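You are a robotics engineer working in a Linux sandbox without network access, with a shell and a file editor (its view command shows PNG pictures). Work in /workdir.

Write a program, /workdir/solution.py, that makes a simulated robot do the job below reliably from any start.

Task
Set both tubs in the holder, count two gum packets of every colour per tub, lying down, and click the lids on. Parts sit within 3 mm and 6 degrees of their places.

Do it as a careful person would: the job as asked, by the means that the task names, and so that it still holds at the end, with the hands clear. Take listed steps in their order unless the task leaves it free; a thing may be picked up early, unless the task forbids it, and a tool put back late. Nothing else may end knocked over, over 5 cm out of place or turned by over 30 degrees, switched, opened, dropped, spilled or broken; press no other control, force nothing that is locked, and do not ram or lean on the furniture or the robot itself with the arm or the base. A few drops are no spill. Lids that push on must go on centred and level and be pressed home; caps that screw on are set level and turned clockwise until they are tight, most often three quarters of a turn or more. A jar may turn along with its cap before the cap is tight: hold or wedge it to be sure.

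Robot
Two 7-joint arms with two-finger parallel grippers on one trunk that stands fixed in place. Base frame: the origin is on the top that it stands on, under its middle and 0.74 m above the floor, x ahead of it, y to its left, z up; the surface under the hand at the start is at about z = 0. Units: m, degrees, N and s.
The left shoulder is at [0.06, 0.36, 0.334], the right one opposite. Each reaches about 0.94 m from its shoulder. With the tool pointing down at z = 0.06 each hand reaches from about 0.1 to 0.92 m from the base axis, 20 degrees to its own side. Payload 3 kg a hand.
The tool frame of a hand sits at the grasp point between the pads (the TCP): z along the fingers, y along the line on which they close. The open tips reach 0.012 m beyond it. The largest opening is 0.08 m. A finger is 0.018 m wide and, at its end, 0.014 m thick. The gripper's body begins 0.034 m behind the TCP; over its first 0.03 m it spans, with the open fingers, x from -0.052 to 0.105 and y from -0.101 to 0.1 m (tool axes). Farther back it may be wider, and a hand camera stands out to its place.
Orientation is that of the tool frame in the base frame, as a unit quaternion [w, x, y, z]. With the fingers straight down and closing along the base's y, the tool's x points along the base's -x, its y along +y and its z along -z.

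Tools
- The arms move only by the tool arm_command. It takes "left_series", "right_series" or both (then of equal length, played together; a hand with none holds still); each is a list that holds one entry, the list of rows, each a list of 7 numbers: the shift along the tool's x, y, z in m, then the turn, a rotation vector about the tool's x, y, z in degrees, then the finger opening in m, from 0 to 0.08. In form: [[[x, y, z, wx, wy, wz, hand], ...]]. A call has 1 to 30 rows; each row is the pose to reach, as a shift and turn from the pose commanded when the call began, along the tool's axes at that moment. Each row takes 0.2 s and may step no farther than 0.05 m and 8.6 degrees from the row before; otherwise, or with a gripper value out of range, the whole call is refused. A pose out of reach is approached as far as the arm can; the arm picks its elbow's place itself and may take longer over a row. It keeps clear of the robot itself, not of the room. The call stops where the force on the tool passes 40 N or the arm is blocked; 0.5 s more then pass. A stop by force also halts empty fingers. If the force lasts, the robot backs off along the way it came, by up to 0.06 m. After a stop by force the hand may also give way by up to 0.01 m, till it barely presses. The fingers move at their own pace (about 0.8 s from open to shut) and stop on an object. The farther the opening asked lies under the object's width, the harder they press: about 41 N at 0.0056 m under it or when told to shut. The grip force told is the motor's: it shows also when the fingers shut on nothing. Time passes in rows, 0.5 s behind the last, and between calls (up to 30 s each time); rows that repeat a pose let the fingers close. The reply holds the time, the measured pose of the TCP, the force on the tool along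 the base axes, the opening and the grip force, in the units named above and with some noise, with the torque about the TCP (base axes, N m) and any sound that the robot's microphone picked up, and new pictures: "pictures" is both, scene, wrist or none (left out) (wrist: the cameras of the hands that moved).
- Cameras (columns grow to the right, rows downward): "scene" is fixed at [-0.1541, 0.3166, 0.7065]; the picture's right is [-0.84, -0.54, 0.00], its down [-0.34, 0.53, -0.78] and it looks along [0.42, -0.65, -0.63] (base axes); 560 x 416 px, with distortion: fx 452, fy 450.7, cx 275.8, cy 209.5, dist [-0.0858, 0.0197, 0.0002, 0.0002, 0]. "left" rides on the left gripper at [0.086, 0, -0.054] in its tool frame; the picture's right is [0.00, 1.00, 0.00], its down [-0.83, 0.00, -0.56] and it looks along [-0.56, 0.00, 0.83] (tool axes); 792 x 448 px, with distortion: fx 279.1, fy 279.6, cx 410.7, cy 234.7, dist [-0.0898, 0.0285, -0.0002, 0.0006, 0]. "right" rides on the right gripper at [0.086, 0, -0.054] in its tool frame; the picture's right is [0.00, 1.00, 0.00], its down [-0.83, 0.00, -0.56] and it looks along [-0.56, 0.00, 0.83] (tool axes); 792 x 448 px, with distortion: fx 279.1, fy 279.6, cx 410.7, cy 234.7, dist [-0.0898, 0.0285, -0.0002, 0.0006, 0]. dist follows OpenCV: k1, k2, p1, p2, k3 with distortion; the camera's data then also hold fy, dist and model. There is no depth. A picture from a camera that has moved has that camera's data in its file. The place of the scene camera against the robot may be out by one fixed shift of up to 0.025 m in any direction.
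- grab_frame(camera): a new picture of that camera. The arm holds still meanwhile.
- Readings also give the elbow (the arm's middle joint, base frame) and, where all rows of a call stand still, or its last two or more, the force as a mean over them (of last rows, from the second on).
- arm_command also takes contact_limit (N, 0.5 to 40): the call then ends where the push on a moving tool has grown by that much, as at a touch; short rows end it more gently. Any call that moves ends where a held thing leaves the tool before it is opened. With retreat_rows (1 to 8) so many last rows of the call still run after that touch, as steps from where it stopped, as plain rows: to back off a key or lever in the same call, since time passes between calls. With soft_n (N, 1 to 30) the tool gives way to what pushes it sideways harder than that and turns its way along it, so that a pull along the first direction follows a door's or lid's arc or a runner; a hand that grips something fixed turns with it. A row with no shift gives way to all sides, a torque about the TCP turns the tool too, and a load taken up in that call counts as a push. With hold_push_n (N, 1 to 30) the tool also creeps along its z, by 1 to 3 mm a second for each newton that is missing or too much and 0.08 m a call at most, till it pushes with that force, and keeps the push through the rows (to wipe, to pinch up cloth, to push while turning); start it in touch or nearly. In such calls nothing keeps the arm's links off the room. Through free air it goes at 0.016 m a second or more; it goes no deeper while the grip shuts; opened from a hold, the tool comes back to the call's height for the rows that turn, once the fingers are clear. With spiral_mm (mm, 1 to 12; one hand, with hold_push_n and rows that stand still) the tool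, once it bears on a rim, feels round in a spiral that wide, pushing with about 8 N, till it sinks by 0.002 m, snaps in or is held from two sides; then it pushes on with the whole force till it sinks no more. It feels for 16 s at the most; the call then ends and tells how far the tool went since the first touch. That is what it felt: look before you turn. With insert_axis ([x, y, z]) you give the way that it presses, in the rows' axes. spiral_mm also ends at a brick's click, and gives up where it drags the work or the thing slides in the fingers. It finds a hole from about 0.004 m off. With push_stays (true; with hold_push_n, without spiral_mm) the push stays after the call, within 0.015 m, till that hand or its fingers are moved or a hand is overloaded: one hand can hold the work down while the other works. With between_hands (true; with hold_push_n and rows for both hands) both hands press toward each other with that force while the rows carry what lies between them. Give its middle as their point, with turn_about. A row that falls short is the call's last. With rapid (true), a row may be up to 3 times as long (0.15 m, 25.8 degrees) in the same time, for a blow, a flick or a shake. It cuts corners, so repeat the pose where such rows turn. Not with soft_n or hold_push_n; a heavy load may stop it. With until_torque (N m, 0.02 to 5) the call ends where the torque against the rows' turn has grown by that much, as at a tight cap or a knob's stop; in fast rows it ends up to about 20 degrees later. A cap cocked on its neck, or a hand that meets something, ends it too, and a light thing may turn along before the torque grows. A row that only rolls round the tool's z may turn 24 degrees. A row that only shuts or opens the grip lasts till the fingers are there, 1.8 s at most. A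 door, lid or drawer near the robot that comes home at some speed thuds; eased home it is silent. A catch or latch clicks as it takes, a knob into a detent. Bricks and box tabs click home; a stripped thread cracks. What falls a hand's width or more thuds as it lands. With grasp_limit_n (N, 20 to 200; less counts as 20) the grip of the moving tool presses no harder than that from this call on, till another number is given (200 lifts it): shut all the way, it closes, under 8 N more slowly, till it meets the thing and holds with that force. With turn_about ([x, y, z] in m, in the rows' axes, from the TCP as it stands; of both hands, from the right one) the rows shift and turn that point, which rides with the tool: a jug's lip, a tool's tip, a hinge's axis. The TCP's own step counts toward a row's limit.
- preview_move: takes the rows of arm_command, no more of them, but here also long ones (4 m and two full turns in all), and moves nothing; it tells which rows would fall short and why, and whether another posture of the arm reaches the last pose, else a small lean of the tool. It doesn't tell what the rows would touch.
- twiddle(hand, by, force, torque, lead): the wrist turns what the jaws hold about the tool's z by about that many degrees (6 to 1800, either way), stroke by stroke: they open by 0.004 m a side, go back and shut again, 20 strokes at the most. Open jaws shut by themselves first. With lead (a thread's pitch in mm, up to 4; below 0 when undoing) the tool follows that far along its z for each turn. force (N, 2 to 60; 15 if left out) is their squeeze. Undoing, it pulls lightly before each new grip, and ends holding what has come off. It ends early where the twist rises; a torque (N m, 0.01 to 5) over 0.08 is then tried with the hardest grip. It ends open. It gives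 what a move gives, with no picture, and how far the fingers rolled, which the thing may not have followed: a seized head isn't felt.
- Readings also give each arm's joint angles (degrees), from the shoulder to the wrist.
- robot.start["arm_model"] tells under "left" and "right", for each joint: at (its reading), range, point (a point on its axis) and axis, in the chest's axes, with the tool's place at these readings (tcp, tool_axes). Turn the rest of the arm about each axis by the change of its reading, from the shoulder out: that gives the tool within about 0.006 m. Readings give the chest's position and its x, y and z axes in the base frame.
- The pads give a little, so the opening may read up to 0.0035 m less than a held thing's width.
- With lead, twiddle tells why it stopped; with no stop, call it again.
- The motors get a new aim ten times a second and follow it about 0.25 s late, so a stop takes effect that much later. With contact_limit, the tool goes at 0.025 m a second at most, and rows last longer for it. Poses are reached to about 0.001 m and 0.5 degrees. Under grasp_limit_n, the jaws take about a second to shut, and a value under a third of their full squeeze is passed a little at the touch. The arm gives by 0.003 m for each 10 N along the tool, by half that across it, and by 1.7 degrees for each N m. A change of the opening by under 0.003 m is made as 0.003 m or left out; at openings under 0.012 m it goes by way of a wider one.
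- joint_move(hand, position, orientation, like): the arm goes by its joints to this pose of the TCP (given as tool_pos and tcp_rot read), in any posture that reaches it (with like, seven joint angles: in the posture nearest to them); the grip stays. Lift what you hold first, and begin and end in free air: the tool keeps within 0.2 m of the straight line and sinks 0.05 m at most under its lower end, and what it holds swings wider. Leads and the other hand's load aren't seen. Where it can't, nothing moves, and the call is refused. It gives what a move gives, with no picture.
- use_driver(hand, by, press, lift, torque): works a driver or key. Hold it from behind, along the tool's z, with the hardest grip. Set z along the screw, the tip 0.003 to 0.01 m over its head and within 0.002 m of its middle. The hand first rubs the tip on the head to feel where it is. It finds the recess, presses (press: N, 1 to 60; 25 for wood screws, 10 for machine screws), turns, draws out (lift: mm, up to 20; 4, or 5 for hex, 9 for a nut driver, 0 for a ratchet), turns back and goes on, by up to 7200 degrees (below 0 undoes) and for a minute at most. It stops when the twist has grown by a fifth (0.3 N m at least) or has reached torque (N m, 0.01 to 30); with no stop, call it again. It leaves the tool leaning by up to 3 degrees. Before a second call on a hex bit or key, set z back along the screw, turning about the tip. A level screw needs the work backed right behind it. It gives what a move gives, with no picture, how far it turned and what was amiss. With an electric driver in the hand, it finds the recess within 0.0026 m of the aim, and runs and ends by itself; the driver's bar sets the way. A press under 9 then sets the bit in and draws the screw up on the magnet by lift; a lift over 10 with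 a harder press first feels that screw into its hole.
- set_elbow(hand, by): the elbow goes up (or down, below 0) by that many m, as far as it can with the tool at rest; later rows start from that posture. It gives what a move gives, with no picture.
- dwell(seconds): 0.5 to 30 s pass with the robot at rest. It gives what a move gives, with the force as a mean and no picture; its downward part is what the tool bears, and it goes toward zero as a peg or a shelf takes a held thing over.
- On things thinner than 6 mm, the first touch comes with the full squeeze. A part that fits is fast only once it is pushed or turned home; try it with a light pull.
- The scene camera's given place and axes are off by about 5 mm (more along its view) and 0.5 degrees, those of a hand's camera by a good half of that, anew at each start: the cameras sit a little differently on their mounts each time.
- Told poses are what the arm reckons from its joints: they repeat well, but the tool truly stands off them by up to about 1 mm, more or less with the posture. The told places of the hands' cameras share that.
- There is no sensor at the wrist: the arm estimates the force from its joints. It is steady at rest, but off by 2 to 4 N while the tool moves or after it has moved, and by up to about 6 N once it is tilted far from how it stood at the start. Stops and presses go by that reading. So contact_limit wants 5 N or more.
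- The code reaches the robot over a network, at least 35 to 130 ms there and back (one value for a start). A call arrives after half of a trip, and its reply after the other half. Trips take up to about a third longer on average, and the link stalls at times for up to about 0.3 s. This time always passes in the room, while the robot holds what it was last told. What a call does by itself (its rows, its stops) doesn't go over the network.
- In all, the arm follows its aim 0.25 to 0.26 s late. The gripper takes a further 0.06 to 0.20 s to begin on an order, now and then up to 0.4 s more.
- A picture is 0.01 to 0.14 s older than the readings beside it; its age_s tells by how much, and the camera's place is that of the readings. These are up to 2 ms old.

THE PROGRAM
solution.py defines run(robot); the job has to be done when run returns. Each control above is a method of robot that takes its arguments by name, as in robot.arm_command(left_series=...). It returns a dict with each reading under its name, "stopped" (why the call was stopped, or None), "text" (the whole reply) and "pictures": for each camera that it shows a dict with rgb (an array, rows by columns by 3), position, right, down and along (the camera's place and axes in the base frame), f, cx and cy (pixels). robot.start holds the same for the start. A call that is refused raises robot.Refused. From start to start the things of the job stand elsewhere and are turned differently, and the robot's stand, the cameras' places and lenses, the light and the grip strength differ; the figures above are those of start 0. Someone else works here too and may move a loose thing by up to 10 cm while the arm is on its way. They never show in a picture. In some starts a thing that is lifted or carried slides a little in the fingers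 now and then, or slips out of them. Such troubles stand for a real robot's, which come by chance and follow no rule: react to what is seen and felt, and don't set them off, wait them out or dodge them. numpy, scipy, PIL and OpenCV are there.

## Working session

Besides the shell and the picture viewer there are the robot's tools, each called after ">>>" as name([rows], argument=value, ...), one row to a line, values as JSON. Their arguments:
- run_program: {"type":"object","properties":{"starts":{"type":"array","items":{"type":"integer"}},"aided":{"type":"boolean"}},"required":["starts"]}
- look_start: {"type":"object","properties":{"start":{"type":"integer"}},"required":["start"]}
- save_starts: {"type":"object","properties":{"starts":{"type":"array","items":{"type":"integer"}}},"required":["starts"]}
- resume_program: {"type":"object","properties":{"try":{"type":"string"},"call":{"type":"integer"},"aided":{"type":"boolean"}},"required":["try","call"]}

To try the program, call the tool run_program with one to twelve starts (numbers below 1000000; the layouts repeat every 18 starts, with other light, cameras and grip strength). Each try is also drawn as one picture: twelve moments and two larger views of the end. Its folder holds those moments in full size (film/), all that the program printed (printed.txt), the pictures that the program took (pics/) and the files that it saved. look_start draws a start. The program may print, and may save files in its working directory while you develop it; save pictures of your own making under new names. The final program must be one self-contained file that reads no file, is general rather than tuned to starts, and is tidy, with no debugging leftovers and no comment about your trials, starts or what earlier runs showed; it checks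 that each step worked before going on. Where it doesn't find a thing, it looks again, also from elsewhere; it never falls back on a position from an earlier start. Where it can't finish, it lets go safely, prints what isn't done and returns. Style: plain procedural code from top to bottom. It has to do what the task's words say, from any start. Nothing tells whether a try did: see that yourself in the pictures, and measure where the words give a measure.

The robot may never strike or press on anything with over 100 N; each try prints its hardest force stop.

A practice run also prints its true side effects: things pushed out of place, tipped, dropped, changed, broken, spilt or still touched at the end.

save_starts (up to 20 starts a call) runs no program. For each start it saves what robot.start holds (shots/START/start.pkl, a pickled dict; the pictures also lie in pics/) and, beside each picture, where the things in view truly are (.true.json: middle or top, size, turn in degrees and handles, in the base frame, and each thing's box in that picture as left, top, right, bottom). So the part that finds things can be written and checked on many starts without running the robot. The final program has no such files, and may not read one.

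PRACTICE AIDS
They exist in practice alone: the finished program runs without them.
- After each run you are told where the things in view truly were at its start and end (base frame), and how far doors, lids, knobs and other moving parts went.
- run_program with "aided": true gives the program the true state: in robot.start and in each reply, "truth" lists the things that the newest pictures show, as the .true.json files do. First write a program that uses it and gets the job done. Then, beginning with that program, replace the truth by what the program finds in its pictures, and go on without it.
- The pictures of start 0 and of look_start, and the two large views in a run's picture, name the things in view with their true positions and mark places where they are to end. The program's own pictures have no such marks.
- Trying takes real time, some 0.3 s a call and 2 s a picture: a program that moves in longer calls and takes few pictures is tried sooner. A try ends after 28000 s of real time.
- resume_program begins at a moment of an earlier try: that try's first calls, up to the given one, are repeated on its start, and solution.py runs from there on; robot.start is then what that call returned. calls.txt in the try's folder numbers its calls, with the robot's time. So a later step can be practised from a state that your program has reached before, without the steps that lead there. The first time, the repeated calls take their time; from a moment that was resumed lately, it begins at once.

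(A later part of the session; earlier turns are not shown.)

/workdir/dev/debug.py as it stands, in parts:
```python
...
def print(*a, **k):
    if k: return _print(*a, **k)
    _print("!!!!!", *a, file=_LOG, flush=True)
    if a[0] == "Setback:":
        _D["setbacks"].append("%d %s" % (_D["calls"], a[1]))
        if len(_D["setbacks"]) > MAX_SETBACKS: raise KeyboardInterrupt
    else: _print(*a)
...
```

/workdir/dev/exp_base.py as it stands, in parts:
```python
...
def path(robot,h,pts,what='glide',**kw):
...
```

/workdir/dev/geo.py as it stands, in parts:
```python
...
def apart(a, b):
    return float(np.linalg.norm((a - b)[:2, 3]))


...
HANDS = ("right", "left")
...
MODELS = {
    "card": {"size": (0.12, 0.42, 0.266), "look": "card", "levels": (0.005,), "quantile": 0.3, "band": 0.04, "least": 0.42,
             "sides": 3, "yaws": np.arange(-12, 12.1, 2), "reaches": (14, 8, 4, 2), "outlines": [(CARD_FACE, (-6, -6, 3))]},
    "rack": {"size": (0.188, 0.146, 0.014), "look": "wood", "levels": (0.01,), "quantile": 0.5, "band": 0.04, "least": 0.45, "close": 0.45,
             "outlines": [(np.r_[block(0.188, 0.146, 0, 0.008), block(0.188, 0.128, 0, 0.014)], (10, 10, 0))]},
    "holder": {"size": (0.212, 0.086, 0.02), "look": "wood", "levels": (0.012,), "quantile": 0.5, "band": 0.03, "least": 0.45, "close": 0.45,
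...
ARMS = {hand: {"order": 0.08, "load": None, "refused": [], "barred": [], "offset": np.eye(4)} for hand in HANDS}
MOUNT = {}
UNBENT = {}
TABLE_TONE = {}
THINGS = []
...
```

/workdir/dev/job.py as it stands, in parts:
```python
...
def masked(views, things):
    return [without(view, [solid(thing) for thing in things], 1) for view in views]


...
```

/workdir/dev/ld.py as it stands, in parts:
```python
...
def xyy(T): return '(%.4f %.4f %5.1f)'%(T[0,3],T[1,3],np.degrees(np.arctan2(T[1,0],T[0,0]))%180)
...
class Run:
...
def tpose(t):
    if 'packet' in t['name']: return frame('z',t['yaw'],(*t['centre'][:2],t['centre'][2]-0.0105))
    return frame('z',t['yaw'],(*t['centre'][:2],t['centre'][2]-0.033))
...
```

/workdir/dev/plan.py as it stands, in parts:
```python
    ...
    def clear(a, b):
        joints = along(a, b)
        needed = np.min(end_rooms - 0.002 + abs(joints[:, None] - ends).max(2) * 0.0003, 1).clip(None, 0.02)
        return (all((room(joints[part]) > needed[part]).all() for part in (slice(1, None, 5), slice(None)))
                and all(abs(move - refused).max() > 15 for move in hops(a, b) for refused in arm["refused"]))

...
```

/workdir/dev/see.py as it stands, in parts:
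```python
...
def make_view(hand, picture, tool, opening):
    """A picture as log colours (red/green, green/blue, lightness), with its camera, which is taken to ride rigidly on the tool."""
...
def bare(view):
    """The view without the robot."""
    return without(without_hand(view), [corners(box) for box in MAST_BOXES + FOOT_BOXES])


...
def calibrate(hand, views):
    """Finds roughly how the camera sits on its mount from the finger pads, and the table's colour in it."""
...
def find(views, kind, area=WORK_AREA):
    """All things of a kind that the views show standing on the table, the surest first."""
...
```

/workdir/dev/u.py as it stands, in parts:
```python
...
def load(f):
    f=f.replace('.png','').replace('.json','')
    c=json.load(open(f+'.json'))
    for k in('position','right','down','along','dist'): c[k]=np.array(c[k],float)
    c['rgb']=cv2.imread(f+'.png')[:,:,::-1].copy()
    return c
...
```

View /workdir/v/a.png

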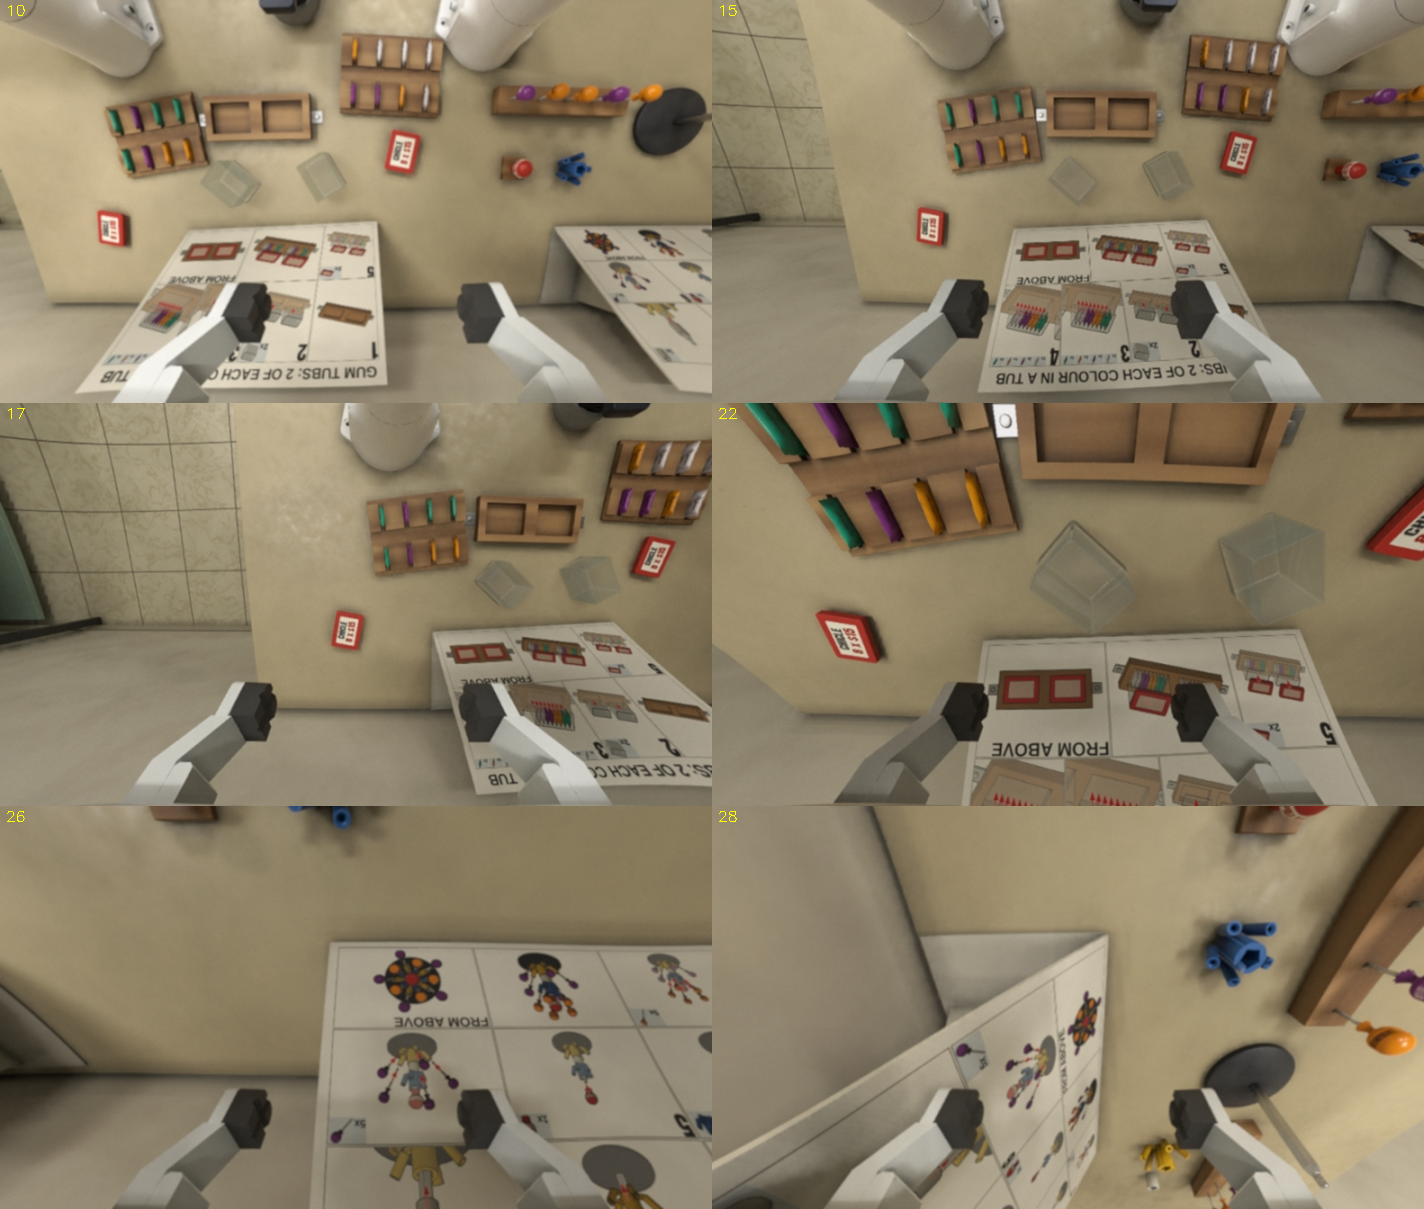

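View /workdir/v/b.png

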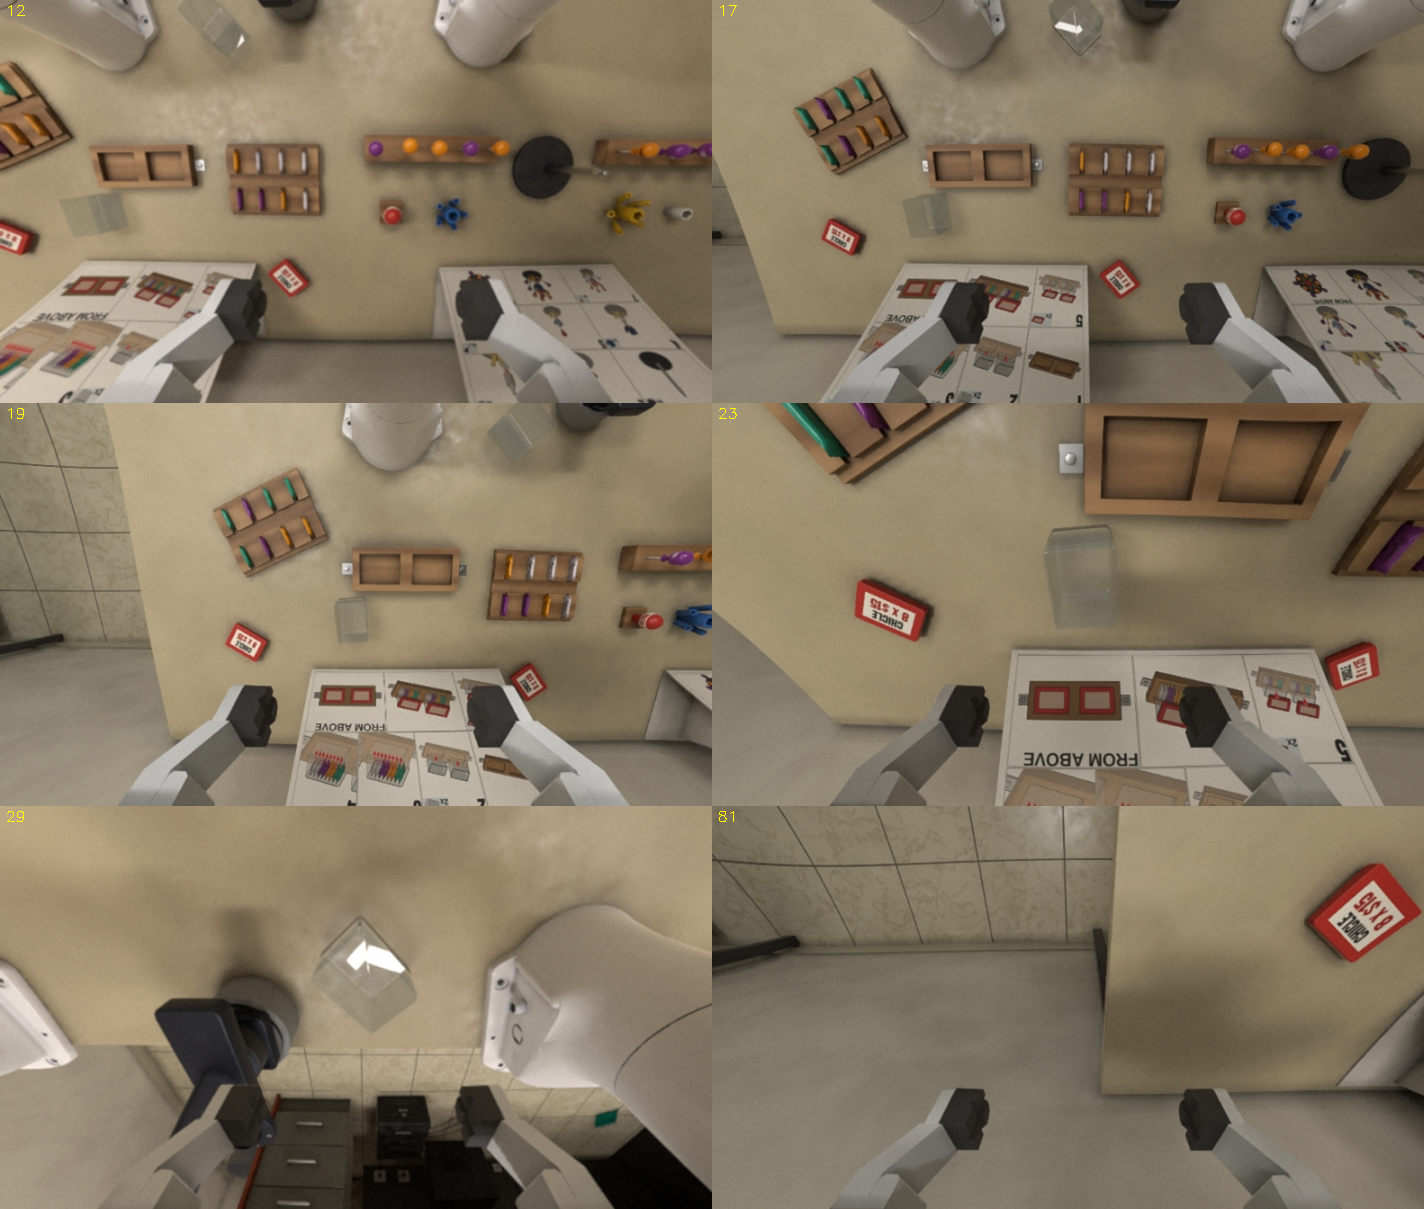

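```bash
cd /workdir; ls runs/024_start216; df -h . | tail -1; ls -d runs/* | wc -l; ls runs/*/views.pkl | wc -l; ls runs/*/views.pkl | cut -d/ -f2 | cut -d_ -f1 | sort | uniq -c | tr '\n' ' '; ls shots | tr '\n' ' '; cat dev/u.py | head -50; cat runs/024_start216/printed.txt | head -30; cat dev/t46.py
```

```text
calls.txt
film
film.png
log.txt
pics
printed.txt
rec.pkl
solution.py
views.pkl
/dev/vda        252G   15G   67G  18% /
149
111
      3 011       6 012      12 014      12 016       4 017      12 018       6 019       8 020      12 021      12 022      12 023      12 024 0 1 10 11 12 13 14 15 16 17 2 3 4 5 6 7 8 9 import numpy as np,cv2,json,glob,pickle,sys
sys.path.insert(0,'/workdir/dev')
from mont import mont
def load(f):
    f=f.replace('.png','').replace('.json','')
    c=json.load(open(f+'.json'))
    for k in('position','right','down','along','dist'): c[k]=np.array(c[k],float)
    c['rgb']=cv2.imread(f+'.png')[:,:,::-1].copy()
    return c
def proj(c,P):
    d=np.asarray(P,float)-c['position']
    z=d@c['along']; x=d@c['right']/z; y=d@c['down']/z
    k1,k2,p1,p2,k3=c['dist']; r=x*x+y*y; g=1+r*(k1+r*(k2+r*k3))
    u=x*g+2*p1*x*y+p2*(r+2*x*x); v=y*g+p1*(r+2*y*y)+2*p2*x*y
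    out=np.stack([c['f']*u+c['cx'],c['fy']*v+c['cy']],-1)
    out[z<0.01]=-1e4
    return out
def ray(c,uv):
    K=np.array([[c['f'],0,c['cx']],[0,c['fy'],c['cy']],[0,0,1]])
    n=cv2.undistortPointsIter(np.array(uv,float).reshape(-1,1,2),K,c['dist'],None,None,(3,40,1e-9)).reshape(-1,2)
    d=n[:,:1]*c['right']+n[:,1:]*c['down']+c['along']
    return d/np.linalg.norm(d,axis=1)[:,None]
def ortho(c,cx,cy,z,hx,hy,res,grid=0.01):
    # up=+x, left=+y
    xs=cx+hx-np.arange(int(2*hx/res))*res; ys=cy+hy-np.arange(int(2*hy/res))*res
    P=np.stack([*np.meshgrid(xs,ys,indexing='ij'),np.full((len(xs),len(ys)),z)],-1)
    uv=proj(c,P).astype(np.float32)
    im=cv2.remap(c['rgb'][:,:,::-1].copy(),uv[...,0],uv[...,1],cv2.INTER_CUBIC)
    if grid:
        for x in np.arange(np.ceil(xs[-1]/grid),np.floor(xs[0]/grid)+1)*grid:
            r=int(round((xs[0]-x)/res)); im[min(r,len(xs)-1),::6]=(255,0,0); cv2.putText(im,'%d'%round(x*1000),(0,r),0,0.35,(255,255,0),1)
        for y in np.arange(np.ceil(ys[-1]/grid),np.floor(ys[0]/grid)+1)*grid:
            r=int(round((ys[0]-y)/res)); im[::6,min(r,len(ys)-1)]=(255,0,0); cv2.putText(im,'%d'%round(y*1000),(r,10),0,0.35,(255,255,0),1)
    return im
def survey(i):
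    d=glob.glob(f'/workdir/runs/00[45]_start{i}/log.pkl')[0]
    return [l[1] for l in pickle.load(open(d,'rb'))]
def truth(i):
    return json.load(open(f'/workdir/shots/{i%18}/pics/000_scene.true.json'))['things']
def shots(run):
    return pickle.load(open(glob.glob(f'/workdir/runs/{run}*/shots.pkl')[0],'rb'))
def show(run,idx,out,cols=3,scale=0.8,crop=None):
    S=shots(run);ims=[]
    for k in idx:
        im=S[k][2]['rgb'][:,:,::-1].copy()
        if crop: im=im[crop[1]:crop[3],crop[0]:crop[2]].copy()
        im=cv2.resize(im,None,fx=scale,fy=scale,interpolation=cv2.INTER_CUBIC if scale>1 else cv2.INTER_AREA)
        cv2.putText(im,f'{k} {S[k][0]}',(5,15),0,0.5,(0,255,255),1); ims.append(im)
    mont(ims,out,cols)
Not done: a tub is not in the holder; nothing is packed
calls 229 pics 75 real 664s cpu 130s setbacks 9 ['121 a tub is not where it was', '210 a tub is lost', '225 no tub can be reached', '225 no tub can be reached']
exec(open('/workdir/dev/ld.py').read())
rigid=make_view
def loose(hand,picture,tool,opening):
    v=rigid(hand,picture,tool,opening); v['eye'][:3,3]=picture['position']; return v
res={}
for d in sorted(sum((glob.glob('/workdir/runs/%s*'%p) for p in sys.argv[1:]),[])):
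  R=Run(d.split('/')[-1])
  def raw(i,mk):
    m=R.meta[i]; p=dict(R.rec[i][2]['pictures'][m['hand']]); p['rgb']=cv2.imdecode(p['rgb'],1); v=mk(m['hand'],p,m['tool'],m['opening']); v.update(rgb=p['rgb'],id=i); return v
  for h in HANDS:
    line=d[-3:]+' '+h[0]
    for name,mk in (('loose',loose),('rigid',rigid)):
      UNBENT.clear(); ARMS[h].pop('camera',None)
      sv=[raw(i,mk) for i,m in R.meta.items() if m['hand']==h and 'find_everything' in m['who'][:3] and 'tune' not in m['who']][:3]
      calibrate(h,sv)
      ids=[i for i in R.ids('tune') if R.meta[i]['hand']==h]; m=R.meta[ids[0]]
      holder=[t for t in m['things'] if t['kind']=='holder'][0]; others=[solid(t) for t in m['things'] if t is not holder and t['kind'] not in PACKETS and t['pose'] is not None]
      vs=[raw(i,mk) for i in ids]; P=calibrate_finely(h,vs,holder['pose'],others)
      sup=fit_outline([without(bare(v),others) for v in vs],P,MODELS['holder']['outlines'],(.01,.01,0,0,0,.01),(2,))[1]
      E=[];Y=[]
      for i,m in R.meta.items():
        if m['hand']!=h: continue
        tr=R.rec[i][2].get('truth') or []
        if 'come_down' in m['who'] and m['tool'][2,3]<0.08:
            v=bare(raw(i,mk)); c=[t for t in m['things'] if t['kind'] in ROW and t['pose'] is not None and apart(t['pose'],m['tool'])<0.012]
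            tt=[t for t in tr if 'packet' in t['name'] and norm(np.array(t['centre'][:2])-m['tool'][:2,3])<0.012]
            if c and tt:
                p,s=fit_outline([v],c[0]['pose'],MODELS[c[0]['kind']]['outlines'],SIDEWAYS,(10,5,2))
                if s>0.3: E.append(np.r_[p[:2,1],(p[:2,3]-tt[0]['centre'][:2])@p[:2,1]*1000,np.sign(p[:2,1]@m['tool'][:2,1])])
        if 'measure_hold' in m['who']:
            v=bare(raw(i,mk)); Q=v['tool']@m['load']['hold']; b,s=fit_outline([v],Q,[LABEL],(8,0.5,2,0,3,0),(16,8,4,2)); Y.append(difference(Q,b)[1])
      E=np.array(E); sd=np.nan
      if len(E)>3:
        c=np.linalg.lstsq(np.r_[E[:,:2],np.eye(2)*.2],np.r_[E[:,2],0,0],rcond=None)[0]; sd=(E[:,2]-E[:,:2]@c).std()
      res.setdefault(name,[]).append((sup,sd,np.sqrt(np.mean(np.square(Y))) if Y else np.nan))
      line+=' | %s %s sup %.2f packet sd %.2f lid y %s'%(name,difference(np.eye(4),MOUNT[h]).round(1),sup,sd,np.round(Y,1))
    print(line,flush=True)
for k,v in res.items(): print(k,np.nanmean(v,0))
```

```bash
cd /workdir; mkdir -p cache; cat > dev/mkcache.py <<'E'
exec(open('/workdir/dev/ld.py').read())
part=int(sys.argv[1]); dirs=sorted(glob.glob('/workdir/runs/*/views.pkl'))
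for f in dirs[part::2]:
    name=f.split('/')[-2]; out=f'/workdir/cache/{name}.pkl'
    if os.path.exists(out): continue
    try: R=Run(name)
    except Exception as e: print(name,e); continue
    ids=sorted(R.meta)[:6]
    def pic_(i):
        m=R.meta[i]; return dict(R.rec[i][2]['pictures'][m['hand']])
    if not all(R.meta[i]['tool'][2,3]>0.4 for i in ids): print(name,'no survey'); continue
    close=[i for i in sorted(R.meta)[6:] if R.meta[i]['tool'][2,3]>0.19 and R.meta[i]['tool'][2,3]<0.21 and i<130 and not R.meta[i]['load']]
    UNBENT.clear(); MOUNT.clear()
    for h in HANDS: ARMS[h].pop('camera',None)
    vs=[]
    for i in ids:
        p=pic_(i); p['rgb']=cv2.imdecode(p['rgb'],1); m=R.meta[i]; vs.append(make_view(m['hand'],p,m['tool'],m['opening']))
    for h in HANDS: calibrate(h,vs)
    truth_=[t for i in ids for t in (R.rec[i][2].get('truth') or [])]
    pickle.dump({'survey':[(i,R.meta[i],pic_(i)) for i in ids],'close':[(i,R.meta[i],pic_(i)) for i in close],'mount':dict(MOUNT),'table':dict(TABLE_TONE),'fine':R.mount,'truth':truth_},open(out,'wb'))
    print(name,len(close),len(truth_),flush=True)
E
(OMP_NUM_THREADS=1 python3 dev/mkcache.py 0 > /tmp/c0.txt 2>&1 &) ; OMP_NUM_THREADS=1 python3 dev/mkcache.py 1 > /tmp/c1.txt 2>&1; sleep 5; cat /tmp/c0.txt /tmp/c1.txt | tr '\n' ';' | cut -c1-2500; python3 - <<'E'
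import json,glob
for t in json.load(open('/workdir/shots/0/pics/000_scene.true.json'))['things']: print(t)
E
```

```text
011_start11 5 96;011_start5 5 96;012_start19 5 96;012_start22 6 96;012_start5 7 96;014_start109 15 96;014_start111 15 96;014_start113 15 96;014_start115 12 96;014_start117 15 96;014_start119 15 96;016_start133 13 96;016_start135 15 96;016_start137 15 96;016_start139 15 96;016_start141 15 96;016_start143 16 96;017_start13 15 96;017_start6 15 96;018_start145 15 96;018_start147 17 96;018_start149 19 96;018_start151 13 96;018_start157 15 96;018_start160 15 96;019_start10 16 96;019_start14 15 96;019_start4 15 96;020_start164 15 96;020_start166 18 96;020_start171 18 96;020_start176 19 96;021_start181 23 96;021_start183 16 96;021_start185 22 96;021_start187 17 96;021_start189 22 96;021_start191 29 96;022_start181 20 96;022_start183 16 96;022_start185 25 96;022_start187 33 96;022_start189 25 96;022_start191 30 96;023_start200 15 96;023_start204 15 96;023_start206 13 96;023_start210 15 96;023_start213 15 96;023_start215 16 96;024_start217 20 96;024_start221 15 96;024_start223 13 96;024_start228 15 96;024_start231 15 96;011_start2 max() iterable argument is empty;012_start11 5 96;012_start2 6 96;012_start26 5 96;014_start108 16 96;014_start110 15 96;014_start112 19 96;014_start114 15 96;014_start116 16 96;014_start118 15 96;016_start132 15 96;016_start134 13 96;016_start136 19 96;016_start138 19 96;016_start140 15 96;016_start142 40 96;017_start10 16 96;017_start2 15 96;018_start144 16 96;018_start146 15 96;018_start148 15 96;018_start150 15 96;018_start152 13 96;018_start159 15 96;019_start1 15 96;019_start11 15 96;019_start3 16 96;020_start163 16 96;020_start165 21 96;020_start167 17 96;020_start172 18 96;021_start180 33 96;021_start182 21 96;021_start184 22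 96;021_start186 23 96;021_start188 25 96;021_start190 21 96;022_start180 32 96;022_start182 25 96;022_start184 20 96;022_start186 20 96;022_start188 33 96;022_start190 25 96;023_start198 18 96;023_start203 15 96;023_start205 13 96;023_start207 24 96;023_start211 15 96;023_start214 15 96;024_start216 23 96;024_start219 19 96;024_start222 15 96;024_start225 15 96;024_start229 15 96;024_start232 31 96;
{'name': 'clear gum tub', 'centre': [0.068, -0.132, 0.033], 'size': [0.078, 0.058, 0.066], 'yaw': -137.0, 'tilt': 0, 'foot_top_z': [0.0, 0.066], 'box': [287, 294, 333, 347]}
{'name': 'thick gum packet', 'centre': [0.167, -0.552, 0.019], 'size': [0.046, 0.021, 0.008], 'yaw': 23.0, 'tilt': 90, 'foot_top_z': [0.008, 0.029]}
{'name': 'thick gum packet', 'centre': [0.185, -0.594, 0.019], 'size': [0.046, 0.021, 0.008], 'yaw': 23.0, 'tilt': 90, 'foot_top_z': [0.008, 0.029]}
{'name': 'thick gum packet', 'centre': [0.313, -0.121, 0.019], 'size': [0.046, 0.021, 0.008], 'yaw': -1.0, 'tilt': 90, 'foot_top_z': [0.008, 0.029], 'box': [194, 268, 212, 283]}
{'name': 'thick gum packet', 'centre': [0.392, -0.03, 0.019], 'size': [0.046, 0.021, 0.008], 'yaw': -1.0, 'tilt': 90, 'foot_top_z': [0.008, 0.029], 'box': [134, 279, 152, 296]}
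{'name': 'thick gum packet', 'centre': [0.391, -0.076, 0.019], 'size': [0.046, 0.021, 0.008], 'yaw': -1.0, 'tilt': 90, 'foot_top_z': [0.008, 0.029], 'box': [150, 266, 168, 281]}
{'name': 'thick gum packet', 'centre': [0.391, -0.122, 0.019], 'size': [0.046, 0.021, 0.008], 'yaw': -1.0, 'tilt': 90, 'foot_top_z': [0.008, 0.029], 'box': [166, 253, 183, 268]}
{'name': 'thick gum packet', 'centre': [0.315, 0.017, 0.019], 'size': [0.046, 0.021, 0.008], 'yaw': -1.0, 'tilt': 90, 'foot_top_z': [0.008, 0.029], 'box': [144, 312, 164, 330]}
{'name': 'thick gum packet', 'centre': [0.314, -0.029, 0.019], 'size': [0.046, 0.021, 0.008], 'yaw': -1.0, 'tilt': 90, 'foot_top_z': [0.008, 0.029], 'box': [162, 296, 181, 313]}
{'name': 'clear gum tub', 'centre': [0.418, -0.436, 0.033], 'size': [0.078, 0.058, 0.066], 'yaw': 5.0, 'tilt': 0, 'foot_top_z': [0.0, 0.066], 'box': [231, 159, 268, 199]}
{'name': 'thick gum packet', 'centre': [0.222, -0.679, 0.019], 'size': [0.046, 0.021, 0.008], 'yaw': 23.0, 'tilt': 90, 'foot_top_z': [0.008, 0.029], 'box': [351, 159, 365, 165]}
{'name': 'thick gum packet', 'centre': [0.294, -0.648, 0.019], 'size': [0.046, 0.021, 0.008], 'yaw': 23.0, 'tilt': 90, 'foot_top_z': [0.008, 0.029], 'box': [323, 157, 340, 164]}
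{'name': 'thick gum packet', 'centre': [0.239, -0.521, 0.019], 'size': [0.046, 0.021, 0.008], 'yaw': 23.0, 'tilt': 90, 'foot_top_z': [0.008, 0.029], 'box': [318, 185, 336, 192]}
{'name': 'thick gum packet', 'centre': [0.257, -0.563, 0.019], 'size': [0.046, 0.021, 0.008], 'yaw': 23.0, 'tilt': 90, 'foot_top_z': [0.008, 0.029], 'box': [319, 175, 337, 182]}
{'name': 'thick gum packet', 'centre': [0.204, -0.637, 0.019], 'size': [0.046, 0.021, 0.008], 'yaw': 23.0, 'tilt': 90, 'foot_top_z': [0.008, 0.029]}
{'name': 'thick gum packet', 'centre': [0.275, -0.606, 0.019], 'size': [0.046, 0.021, 0.008], 'yaw': 23.0, 'tilt': 90, 'foot_top_z': [0.008, 0.029], 'box': [321, 165, 338, 172]}
```

```bash
cd /workdir; cat > dev/bench.py <<'E'
exec(open('/workdir/dev/ld.py').read())
NAMES=sorted(os.path.basename(f)[:-4] for f in glob.glob('/workdir/cache/0*.pkl'))
def layout(n): return int(n.split('start')[1])%18
def get(n,close=False,fine=False):
    C=pickle.load(open(f'/workdir/cache/{n}.pkl','rb')); UNBENT.clear()
    for h in HANDS: ARMS[h].pop('camera',None)
    MOUNT.update(C['mount']); TABLE_TONE.update(C['table'])
    if fine: MOUNT.update(C['fine'])
    def mk(i,m,p):
        p=dict(p); p['rgb']=cv2.imdecode(p['rgb'],1); v=bare(make_view(m['hand'],p,m['tool'],m['opening'])); v.update(rgb=p['rgb'],id=i,meta=m); return v
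    s=[mk(*a) for a in C['survey']]
    return (s,[mk(*a) for a in C['close']]) if close else s
def tubs_of(L):
    f=f'/workdir/cache/tubs.pkl'
    if not os.path.exists(f):
        T={}
        for n in NAMES:
            for t in pickle.load(open(f'/workdir/cache/{n}.pkl','rb'))['truth']:
                if t['name'].endswith('tub'):
                    l=T.setdefault(layout(n),[])
                    if all(norm(np.array(t['centre'])-o['centre'])>0.02 for o in l): l.append(t)
        for k in range(18):
            for g in glob.glob(f'/workdir/shots/{k}/pics/*.true.json'):
                for t in json.load(open(g))['things']:
                    l=T.setdefault(k,[])
                    if t['name'].endswith('tub') and all(norm(np.array(t['centre'])-o['centre'])>0.02 for o in l): l.append(t)
        pickle.dump(T,open(f,'wb'))
    return [tpose(t) for t in pickle.load(open(f,'rb'))[L]]
E
cat > dev/t51.py <<'E'
exec(open('/workdir/dev/bench.py').read())
part=int(sys.argv[1])
for n in sorted(NAMES,key=layout)[part::2]:
    views=get(n); THINGS.clear(); line=f'L{layout(n):2d} {n:13s}'
    for kind,count in (("card",2),("rack",2),("holder",1),("lid",2),("tub",2)):
        least=MODELS[kind]['least']; MODELS[kind]['least']=0.1
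        f=find(masked(views,THINGS),kind); MODELS[kind]['least']=least
        THINGS.extend([t for t in f if t['sure']>least][:count])
        if kind=='card': line+=' cards '+' '.join('%s%.2f'%(xyy(t['pose']),t['sure']) for t in f[:3])
        elif kind=='tub': line+=' tubs '+' '.join('%.2f%s'%(t['sure'],'*' if min(apart(t['pose'],T) for T in tubs_of(layout(n)))<0.015 else '(%.2f %.2f)'%tuple(t['pose'][:2,3])) for t in f[:4])
        else: line+=f' {kind[0]} '+' '.join('%.2f'%t['sure'] for t in f[:count+1])
        if kind=='holder': line+=xyy(f[0]['pose'])
    print(line,flush=True)
E
python3 -c "
exec(open('/workdir/dev/bench.py').read())
for k in range(18): print(k,[xyy(T) for T in tubs_of(k)])"
export OMP_NUM_THREADS=1; (timeout 570 python3 dev/t51.py 0 > /tmp/c0.txt 2>&1 &) ; timeout 570 python3 dev/t51.py 1 > /tmp/c1.txt 2>&1; cat /tmp/c0.txt /tmp/c1.txt | wc -l
```

```text
0 ['(0.0680 -0.1320  43.0)', '(0.4180 -0.4360   5.0)']
1 ['(0.4260 0.1460  15.0)', '(0.4950 -0.0580  99.0)']
2 ['(0.5240 0.2720 173.0)', '(0.4280 -0.0640 151.0)']
3 ['(0.0620 0.1510  67.0)', '(0.2040 -0.3500 168.0)']
4 ['(0.5880 0.2570  28.0)', '(0.4160 0.0220  73.0)']
5 ['(0.3620 0.0220 173.0)', '(0.4730 -0.2710  96.0)']
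6 ['(0.4410 -0.2070  47.0)', '(0.4170 -0.3770 177.0)']
7 ['(0.4080 -0.4150  99.0)', '(0.4500 -0.6640 163.0)']
8 ['(0.4500 -0.5100  60.0)', '(0.4100 -0.6680 103.0)']
9 ['(0.4660 -0.1310 139.0)', '(0.1880 -0.5390 164.0)']
10 ['(0.4820 0.2650  39.0)', '(0.4320 -0.2480   5.0)']
11 ['(0.4030 0.1880  33.0)', '(0.1940 -0.0290  40.0)']
12 ['(0.4500 -0.0220 104.0)', '(0.4690 -0.1590  72.0)']
13 ['(0.3970 -0.1920  92.0)', '(0.1550 -0.1930  89.0)']
14 ['(0.4200 0.0920  30.0)', '(0.3700 -0.1060  24.0)']
15 ['(0.3630 -0.1300   8.0)', '(0.1300 -0.1230   1.0)']
16 ['(0.3350 0.0500  30.0)', '(0.3470 -0.1340  49.0)']
17 ['(0.2200 0.0620  39.0)', '(0.4200 0.0920  85.0)']
110
```

```bash
cd /workdir; cat /tmp/c0.txt /tmp/c1.txt | sort | sed -E 's/_start/_/; s/\(([0-9.]{4})[0-9]{2} (-?[0-9.]{4})[0-9]{2} +([0-9]+)\.[0-9]\)/(\1 \2 \3)/g; s/ r .* h / h /; s/ l [0-9. ]+tubs/ T/; s/0\././g; s/cards//; s/ h [.0-9 ]+/ h/' | cut -c1-170
```

```text
L 0 014_108   (.60 .50 0).74 (.59 -.32 179).71 (.34 .05 1).17 h(.31 -.33 89) T .58* .56* .35(.53 -.94) .33(.02 1.11)
L 0 018_144   (.60 .50 0).82 (.60 -.31 0).69 (.60 .14 179).20 h(.32 -.32 90) T .62* .44* .34(.03 1.12) .31(.53 -.95)
L 0 021_180   (.60 .51 0).73 (.60 -.31 0).64 (.34 .05 1).16 h(.32 -.32 90) T .58* .55* .30(.04 1.12) .18(.53 -.94)
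L 0 022_180   (.60 .51 0).73 (.60 -.31 0).64 (.34 .06 1).16 h(.32 -.32 90) T .58* .53* .31(.01 1.12)
L 0 023_198   (.60 .50 179).75 (.59 -.31 0).73 (.60 .14 179).20 h(.32 -.32 90) T .66* .50* .33(.05 1.12) .30(.53 -.94)
L 0 024_216   (.60 .50 179).76 (.59 -.31 0).73 (.60 .14 179).19 h(.31 -.32 90) T .64* .50* .38(.52 -.95) .32(.02 1.12)
L 1 012_19    (.60 .81 0).63 (.60 -.03 0).59 (.45 .30 0).17 h(.31 -.03 89) T .65* .65* .27(.74 1.13)
L 1 014_109   (.60 -.03 0).74 (.60 .81 180).61 (.55 -.84 179).28 h(.32 -.02 90) T .79* .77*
L 1 018_145   (.60 -.02 0).68 (.60 .81 0).65 (.45 .30 0).17 h(.32 -.02 90) T .69* .63* .29(.71 1.13)
L 1 019_1     (.60 -.03 179).62 (.60 .81 0).61 (.45 .30 0).15 h(.32 -.03 90) T .60* .58*
L 1 020_163   (.60 -.03 179).71 (.60 .80 0).65 (.45 .30 0).16 h(.32 -.03 89) T .63* .63*
L 1 021_181   (.60 -.03 0).66 (.60 .80 180).59 (.44 .31 3).15 h(.31 -.02 89) T .70* .64* .28(.73 1.12)
L 1 022_181   (.60 -.02 0).67 (.60 .80 180).60 (.45 .30 0).16 h(.31 -.02 90) T .67* .64* .27(.73 1.11)
L 1 024_217   (.60 -.03 0).71 (.60 .80 179).64 (.45 .29 0).16 h(.31 -.03 89) T .72* .69*
L 2 012_2     (.58 .00 0).70 (.60 .81 0).63 (.49 .43 11).17 h(.32 -.02 90) T .80* .58* .19(.30 -.11)
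L 2 014_110   (.57 .00 0).62 (.60 .81 0).59 (.47 .43 6).15 h(.31 -.02 89) T .81* .58*
L 2 017_2     (.58 .00 0).70 (.60 .81 0).59 (.31 .39 167).17 h(.32 -.02 90) T .82* .58*
L 2 018_146   (.58 -.00 0).68 (.61 .80 0).68 (.55 -.84 179).29 h(.32 -.03 89) T .84* .68*
L 2 020_164   (.58 -.00 0).59 (.61 .81 179).58 (.48 .43 6).15 h(.32 -.03 89) T .69* .63*
L 2 021_182   (.60 .80 0).66 (.58 -.00 0).64 (.48 .42 6).15 h(.32 -.03 90) T .82* .61* .18(.74 1.12)
L 2 022_182   (.60 .80 0).66 (.58 -.00 0).65 (.48 .42 6).15 h(.32 -.03 90) T .81* .61*
L 2 023_200   (.58 -.00 0).70 (.60 .81 0).62 (.47 .42 4).16 h(.31 -.03 89) T .82* .70* .20(.73 1.11)
L 3 014_111   (.61 .90 0).65 (.59 .02 179).59 (.35 .41 172).18 h(.32 .06 89) T .53* .40* .17(.30 .17)
L 3 018_147   (.60 .03 0).71 (.60 .90 0).62 h(.32 .06 90) T .51* .40* .18(.31 .22)
L 3 019_3     (.60 .03 0).66 (.60 .90 0).62 (.06 -.66 0).11 h(.32 .06 90) T .51* .42*
L 3 020_165   (.60 .03 0).70 (.60 .90 0).64 (.35 .42 172).18 h(.31 .06 90) T .46* .36* .17(.31 .21)
L 3 021_183   (.60 .03 0).63 (.60 .90 0).62 (.36 .42 173).18 h(.32 .06 90) T .53* .37*
L 3 022_183   (.60 .03 0).66 (.61 .90 0).61 (.36 .42 172).19 h(.32 .06 89) T .52* .40* .17(.31 .20)
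L 3 024_219   (.60 .90 0).62 (.59 .02 0).60 h(.31 .06 89) T .46* .34* .13(.31 .23) .10(.04 -.11)
L 4 012_22    (.56 -.04 5).80 (.61 .81 0).65 h(.32 -.03 90) T .84* .48* .21(.74 1.12) .13(.31 -.15)
L 4 014_112   (.56 -.04 6).77 (.60 .81 0).64 (.06 -.67 0).13 h(.31 -.02 90) T .87* .46* .28(.77 1.16) .12(.31 -.15)
L 4 018_148   (.56 -.04 6).76 (.60 .81 0).58 (.65 -.83 174).12 h(.31 -.03 90) T .85* .50* .25(.34 -.15)
L 4 019_4     (.56 -.04 5).79 (.60 .80 0).64 (.61 .44 1).20 h(.31 -.03 90) T .90* .58* .13(.31 -.15)
L 4 020_166   (.56 -.04 5).72 (.60 .80 0).64 (.07 -.67 0).10 h(.31 -.02 90) T .91* .51* .36(.77 1.19) .12(.31 -.15)
L 4 021_184   (.56 -.04 6).75 (.60 .80 0).64 (.07 -.67 0).13 h(.31 -.03 89) T .89* .56* .12(.32 -.15)
L 4 022_184   (.56 -.04 6).74 (.60 .80 0).64 (.07 -.67 0).13 h(.31 -.03 90) T .89* .56* .12(.32 -.15)
L 5 011_5     (.51 .03 177).73 (.55 .80 0).63 (.06 -.67 0).14 h(.26 -.02 89) T .66* .48* .28(.69 1.17) .22(.73 .24)
L 5 012_5     (.51 .03 177).73 (.55 .80 0).63 (.06 -.67 0).14 h(.26 -.02 90) T .66* .49* .31(.71 1.15) .20(.72 .42)
L 5 014_113   (.51 .03 177).68 (.55 .81 0).60 (.06 -.67 0).10 h(.27 -.02 90) T .68* .59* .20(.72 .45) .17(.70 1.13)
L 5 018_149   (.51 .03 177).73 (.55 .89 180).41 (.27 .65 0).23 h(.27 -.02 89) T .75* .55* .48(.52 .64) .28(.53 .99)
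L 5 020_167   (.52 .04 177).73 (.55 .81 0).53 (.06 -.66 0).12 h(.27 -.02 89) T .60* .51* .20(.73 .26) .19(.71 1.14)
L 5 021_185   (.52 .03 177).70 (.55 .80 0).64 (.06 -.66 0).13 h(.27 -.03 89) T .76* .55* .32(.70 1.13) .30(.72 .35)
L 5 022_185   (.52 .03 177).71 (.55 .80 0).63 (.07 -.66 0).13 h(.27 -.03 89) T .77* .57* .34(.70 1.14) .24(.72 .45)
L 5 023_203   (.51 .03 177).77 (.55 .80 0).60 (.06 -.66 0).12 h(.26 -.03 89) T .69* .56* .25(.70 1.16) .21(.72 .45)
L 5 024_221   (.52 .03 177).66 (.55 .81 0).61 (.06 -.66 0).13 h(.27 -.03 90) T .64* .52* .23(.69 1.14) .21(.72 .46)
L 6 014_114   (.60 .50 179).72 (.60 -.25 178).67 (.06 -.67 178).10 h(.31 -.33 89) T .65* .57* .35(.53 -.94) .32(.02 1.12)
L 6 016_132   (.60 .51 0).76 (.60 -.25 179).67 (.31 1.00 5).15 h(.32 -.32 89) T .77* .73* .44(.54 -.94) .33(.05 1.12)
L 6 017_6     (.60 .51 0).69 (.60 -.25 178).64 (.62 -.81 9).15 h(.31 -.32 90) T .56* .55* .33(.03 1.12) .27(.52 -.94)
L 6 018_150   (.60 .50 0).78 (.60 -.25 179).67 (.62 -.81 10).15 h(.31 -.32 90) T .67* .58* .33(.04 1.12) .29(.53 -.95)
L 6 021_186   (.60 .50 180).74 (.60 -.25 178).73 (.31 1.04 7).14 h(.31 -.33 89) T .76* .76* .39(.53 -.94) .33(.02 1.12)
L 6 022_186   (.60 .50 180).74 (.60 -.25 178).74 (.31 1.04 7).14 h(.31 -.33 89) T .77* .73* .41(.53 -.94) .33(.04 1.12)
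L 6 023_204   (.60 .50 180).77 (.60 -.25 178).73 (.06 -.67 0).11 h(.31 -.33 90) T .71* .64* .35(.53 -.94) .32(.05 1.12)
L 6 024_222   (.60 -.25 178).64 (.60 .50 0).63 (.31 .99 5).14 h(.31 -.33 89) T .64* .62* .32(.01 1.12) .30(.53 -.94)
L 7 014_115   (.60 .40 0).77 (.60 -.42 0).75 (.48 .03 7).21 h(.32 -.42 90) T .72* .64* .19(.29 -.51)
L 7 016_133   (.60 .40 0).82 (.60 -.42 0).72 (.47 .03 7).22 h(.31 -.42 90) T .62* .53* .18(.29 -.53)
L 7 018_151   (.60 .41 180).80 (.60 -.43 179).69 (.47 .02 8).25 h(.31 -.43 89) T .70* .59* .23(.29 -.55)
L 7 021_187   (.60 .40 0).82 (.60 -.42 0).67 (.47 .03 7).22 h(.32 -.42 90) T .59* .53*
L 7 022_187   (.60 .40 0).82 (.60 -.42 0).70 (.47 .03 7).22 h(.32 -.42 90) T .60* .55* .18(.29 -.53)
L 7 023_205   (.60 .41 0).79 (.60 -.42 179).69 (.48 .03 7).23 h(.32 -.42 90) T .66* .59* .16(.29 -.52)
L 7 024_223   (.60 .41 0).75 (.60 -.43 179).74 (.47 .03 7).24 h(.32 -.43 89) T .65* .57*
L 8 012_26    (.60 .41 0).77 (.58 -.45 0).74 (.07 1.09 0).12 h(.31 -.43 90) T .58* .49* .14(.05 .47)
L 8 014_116   (.60 .41 0).79 (.58 -.44 0).70 (.05 1.09 0).11 h(.32 -.42 90) T .65* .53*
L 8 016_134   (.60 .41 0).81 (.58 -.45 0).68 (.06 -.66 0).11 h(.32 -.43 89) T .66* .52*
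L 8 018_152   (.60 .41 0).71 (.58 -.45 0).70 (.06 1.09 0).11 h(.31 -.43 90) T .60* .56*
L 8 021_188   (.60 .40 0).83 (.58 -.44 0).75 (.06 -.66 0).12 h(.31 -.42 90) T .69* .57*
L 8 022_188   (.60 .40 179).84 (.58 -.44 0).74 (.06 -.67 0).12 h(.31 -.42 90) T .66* .56*
L 8 023_206   (.60 .41 180).79 (.58 -.44 0).72 (.06 -.66 0).12 h(.32 -.42 90) T .63* .52*
L 9 014_117   (.60 -.13 179).76 (.60 .70 180).68 (.06 -.91 0).11 h(.32 -.13 90) T .59* .37* .27(.74 1.06) .13(.30 -.21)
L 9 016_135   (.60 -.13 179).79 (.60 .70 0).66 (.29 .27 167).15 h(.32 -.13 89) T .69* .45* .15(.72 1.05)
L 9 020_171   (.60 -.13 179).66 (.60 .70 0).66 (.33 1.10 178).18 h(.32 -.13 90) T .64* .42* .29(.73 1.04) .24(.34 -.27)
L 9 021_189   (.60 -.13 179).76 (.60 .70 180).64 (.33 1.10 177).19 h(.31 -.12 90) T .55* .37* .33(.73 1.05) .29(.30 -.20)
L 9 022_189   (.60 -.13 179).76 (.60 .70 0).64 (.33 1.10 177).18 h(.31 -.12 90) T .54* .37* .32(.72 1.03) .21(.30 -.27)
L 9 023_207   (.60 -.13 179).75 (.60 .70 0).68 (.06 -.67 0).11 h(.32 -.13 89) T .71* .36* .24(.74 1.05) .21(.33 -.28)
L 9 024_225   (.60 -.13 179).75 (.60 .70 180).66 (.05 -.67 178).13 h(.31 -.13 89) T .61* .34* .24(.74 1.05) .18(.29 -.28)
L10 014_118   (.59 -.18 178).68 (.60 .70 0).65 (.07 -.91 0).11 h(.31 -.13 90) T .69* .53* .26(.73 1.06) .11(.29 -.00)
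L10 016_136   (.59 -.18 178).76 (.60 .70 0).69 (.33 1.10 177).18 h(.31 -.13 89) T .80* .66* .31(.30 -.27) .25(.73 1.05)
L10 017_10    (.59 -.18 178).75 (.60 .71 0).62 (.33 1.10 177).19 h(.32 -.12 90) T .73* .51* .25(.74 1.05)
L10 019_10    (.59 -.18 178).71 (.60 .71 0).64 (.33 1.11 178).18 h(.31 -.12 90) T .70* .52* .14(.72 1.06)
L10 020_172   (.60 .70 0).64 (.59 -.18 178).61 (.56 -.91 180).28 h(.32 -.12 90) T .77* .55* .26(.30 -.29) .24(.73 1.05)
L10 021_190   (.59 -.18 178).69 (.60 .71 0).61 (.33 1.05 0).21 h(.32 -.13 89) T .83* .68* .32(.74 1.07)
L10 022_190   (.59 -.18 178).66 (.60 .71 0).61 (.33 1.05 179).22 h(.32 -.13 89) T .80* .65* .29(.74 1.06)
L11 011_11    (.61 -.04 0).66 (.60 .81 0).64 (.55 -.84 0).30 h(.31 -.02 90) T .73* .59*
L11 012_11    (.61 -.04 0).67 (.60 .81 0).64 (.55 -.84 0).30 h(.31 -.02 90) T .70* .58*
L11 014_119   (.60 -.04 0).69 (.60 .80 0).65 (.25 -.20 14).14 h(.31 -.03 89) T .66* .62*
L11 016_137   (.61 -.05 0).69 (.61 .80 180).66 (.55 -.84 0).30 h(.32 -.03 89) T .64* .57*
L11 019_11    (.61 -.04 0).67 (.60 .81 0).62 (.55 -.84 0).29 h(.31 -.02 90) T .70* .55*
L11 021_191   (.61 -.04 0).66 (.60 .81 179).61 (.55 -.84 179).30 h(.31 -.02 89) T .71* .56*
L11 022_191   (.61 -.04 0).66 (.60 .81 179).61 (.55 -.84 180).30 h(.31 -.03 90) T .71* .55*
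L12 016_138   (.60 .75 0).62 (.60 -.08 179).58 (.47 1.17 177).20 h(.32 -.08 89) T .72* .63* .22(.30 .05) .16(.73 1.10)
L12 023_210   (.60 -.07 0).72 (.60 .76 0).64 (.55 -.87 179).27 h(.31 -.07 90) T .76* .67* .23(.28 .05)
L12 024_228   (.60 -.08 0).75 (.60 .75 0).60 (.55 -.87 0).34 h(.31 -.07 90) T .78* .67* .33(.73 1.13) .28(.29 .06)
L13 016_139   (.60 .61 0).68 (.51 -.28 176).66 (.29 -.03 12).15 h(.31 -.23 89) T .66* .46* .25(.76 .97)
L13 017_13    (.60 .61 0).70 (.52 -.28 176).62 (.21 -.03 169).14 h(.32 -.23 89) T .52* .46* .20(.71 .90)
L13 018_157   (.52 -.28 176).68 (.60 .61 0).65 (.21 -.04 170).14 h(.32 -.23 89) T .55* .55* .21(.73 .92)
L13 023_211   (.52 -.28 176).71 (.60 .60 0).70 (.06 -.67 0).12 h(.31 -.23 89) T .60* .43* .25(.73 .93)
L13 024_229   (.52 -.28 176).69 (.60 .61 0).64 (.05 -.67 178).10 h(.32 -.23 89) T .63* .51* .24(.73 .93)
L14 016_140   (.55 -.12 178).69 (.55 .75 0).57 h(.26 -.08 89) T .62* .54* .40(.72 1.21) .25(.72 .21)
L14 019_14    (.54 -.12 178).72 (.55 .75 0).63 h(.26 -.07 89) T .59* .59* .36(.72 1.20) .26(.72 .20)
L14 020_176   (.55 -.12 178).68 (.56 .75 179).58 (.06 -.86 0).11 h(.27 -.07 89) T .61* .58* .47(.73 1.22) .24(.74 1.15)
L15 016_141   (.54 -.02 176).75 (.55 .75 0).60 (.53 -.87 179).34 h(.26 -.08 89) T .72* .58* .46(.72 1.21) .31(.72 1.13)
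L15 018_159   (.54 -.02 177).71 (.55 .75 0).60 (.42 1.17 177).21 h(.27 -.08 90) T .61* .53* .52(.72 1.19) .24(.72 .37)
L15 023_213   (.54 -.02 177).66 (.55 .76 0).62 (.06 -.86 0).12 h(.26 -.08 89) T .55* .47* .43(.72 1.17) .26(.72 .30)
L15 024_231   (.54 -.02 177).75 (.55 .75 0).60 (.42 1.17 177).20 h(.27 -.08 90) T .66* .65* .51(.72 1.21) .24(.72 .30)
L16 016_142   (.50 -.05 2).66 (.50 .75 0).62 (.33 .37 170).22 h(.22 -.08 89) T .54* .47* .34(.67 1.20) .16(.65 1.13)
L16 018_160   (.50 -.05 2).70 (.50 .75 0).61 (.70 1.12 179).32 h(.22 -.08 89) T .63* .48* .18(.63 1.13) .11(.23 -.20)
L16 023_214   (.50 -.05 3).60 (.50 .76 0).54 (.33 .38 169).21 h(.21 -.08 89) T .62* .47* .22(.67 1.20) .17(.64 1.14)
L16 024_232   (.50 -.05 2).68 (.22 .61 178).24 (.06 -.66 0).13 h(.22 -.08 90) T .56* .46(.48 .59) .41* .29(.49 .94)
L17 016_143   (.56 -.03 177).71 (.60 .81 179).61 (.06 -.67 178).11 h(.31 -.02 89) T .52* .41* .27(.32 -.12) .13(.71 -.25)
L17 023_215   (.56 -.03 176).69 (.60 .81 0).64 (.07 -.67 0).14 h(.31 -.02 89) T .60* .39* .29(.33 -.15)
L17 024_233   (.56 -.03 176).74 (.60 .81 0).63 (.06 -.67 0).12 h(.31 -.02 90) T .58* .44* .25(.74 1.13) .17(.76 -.22)
```

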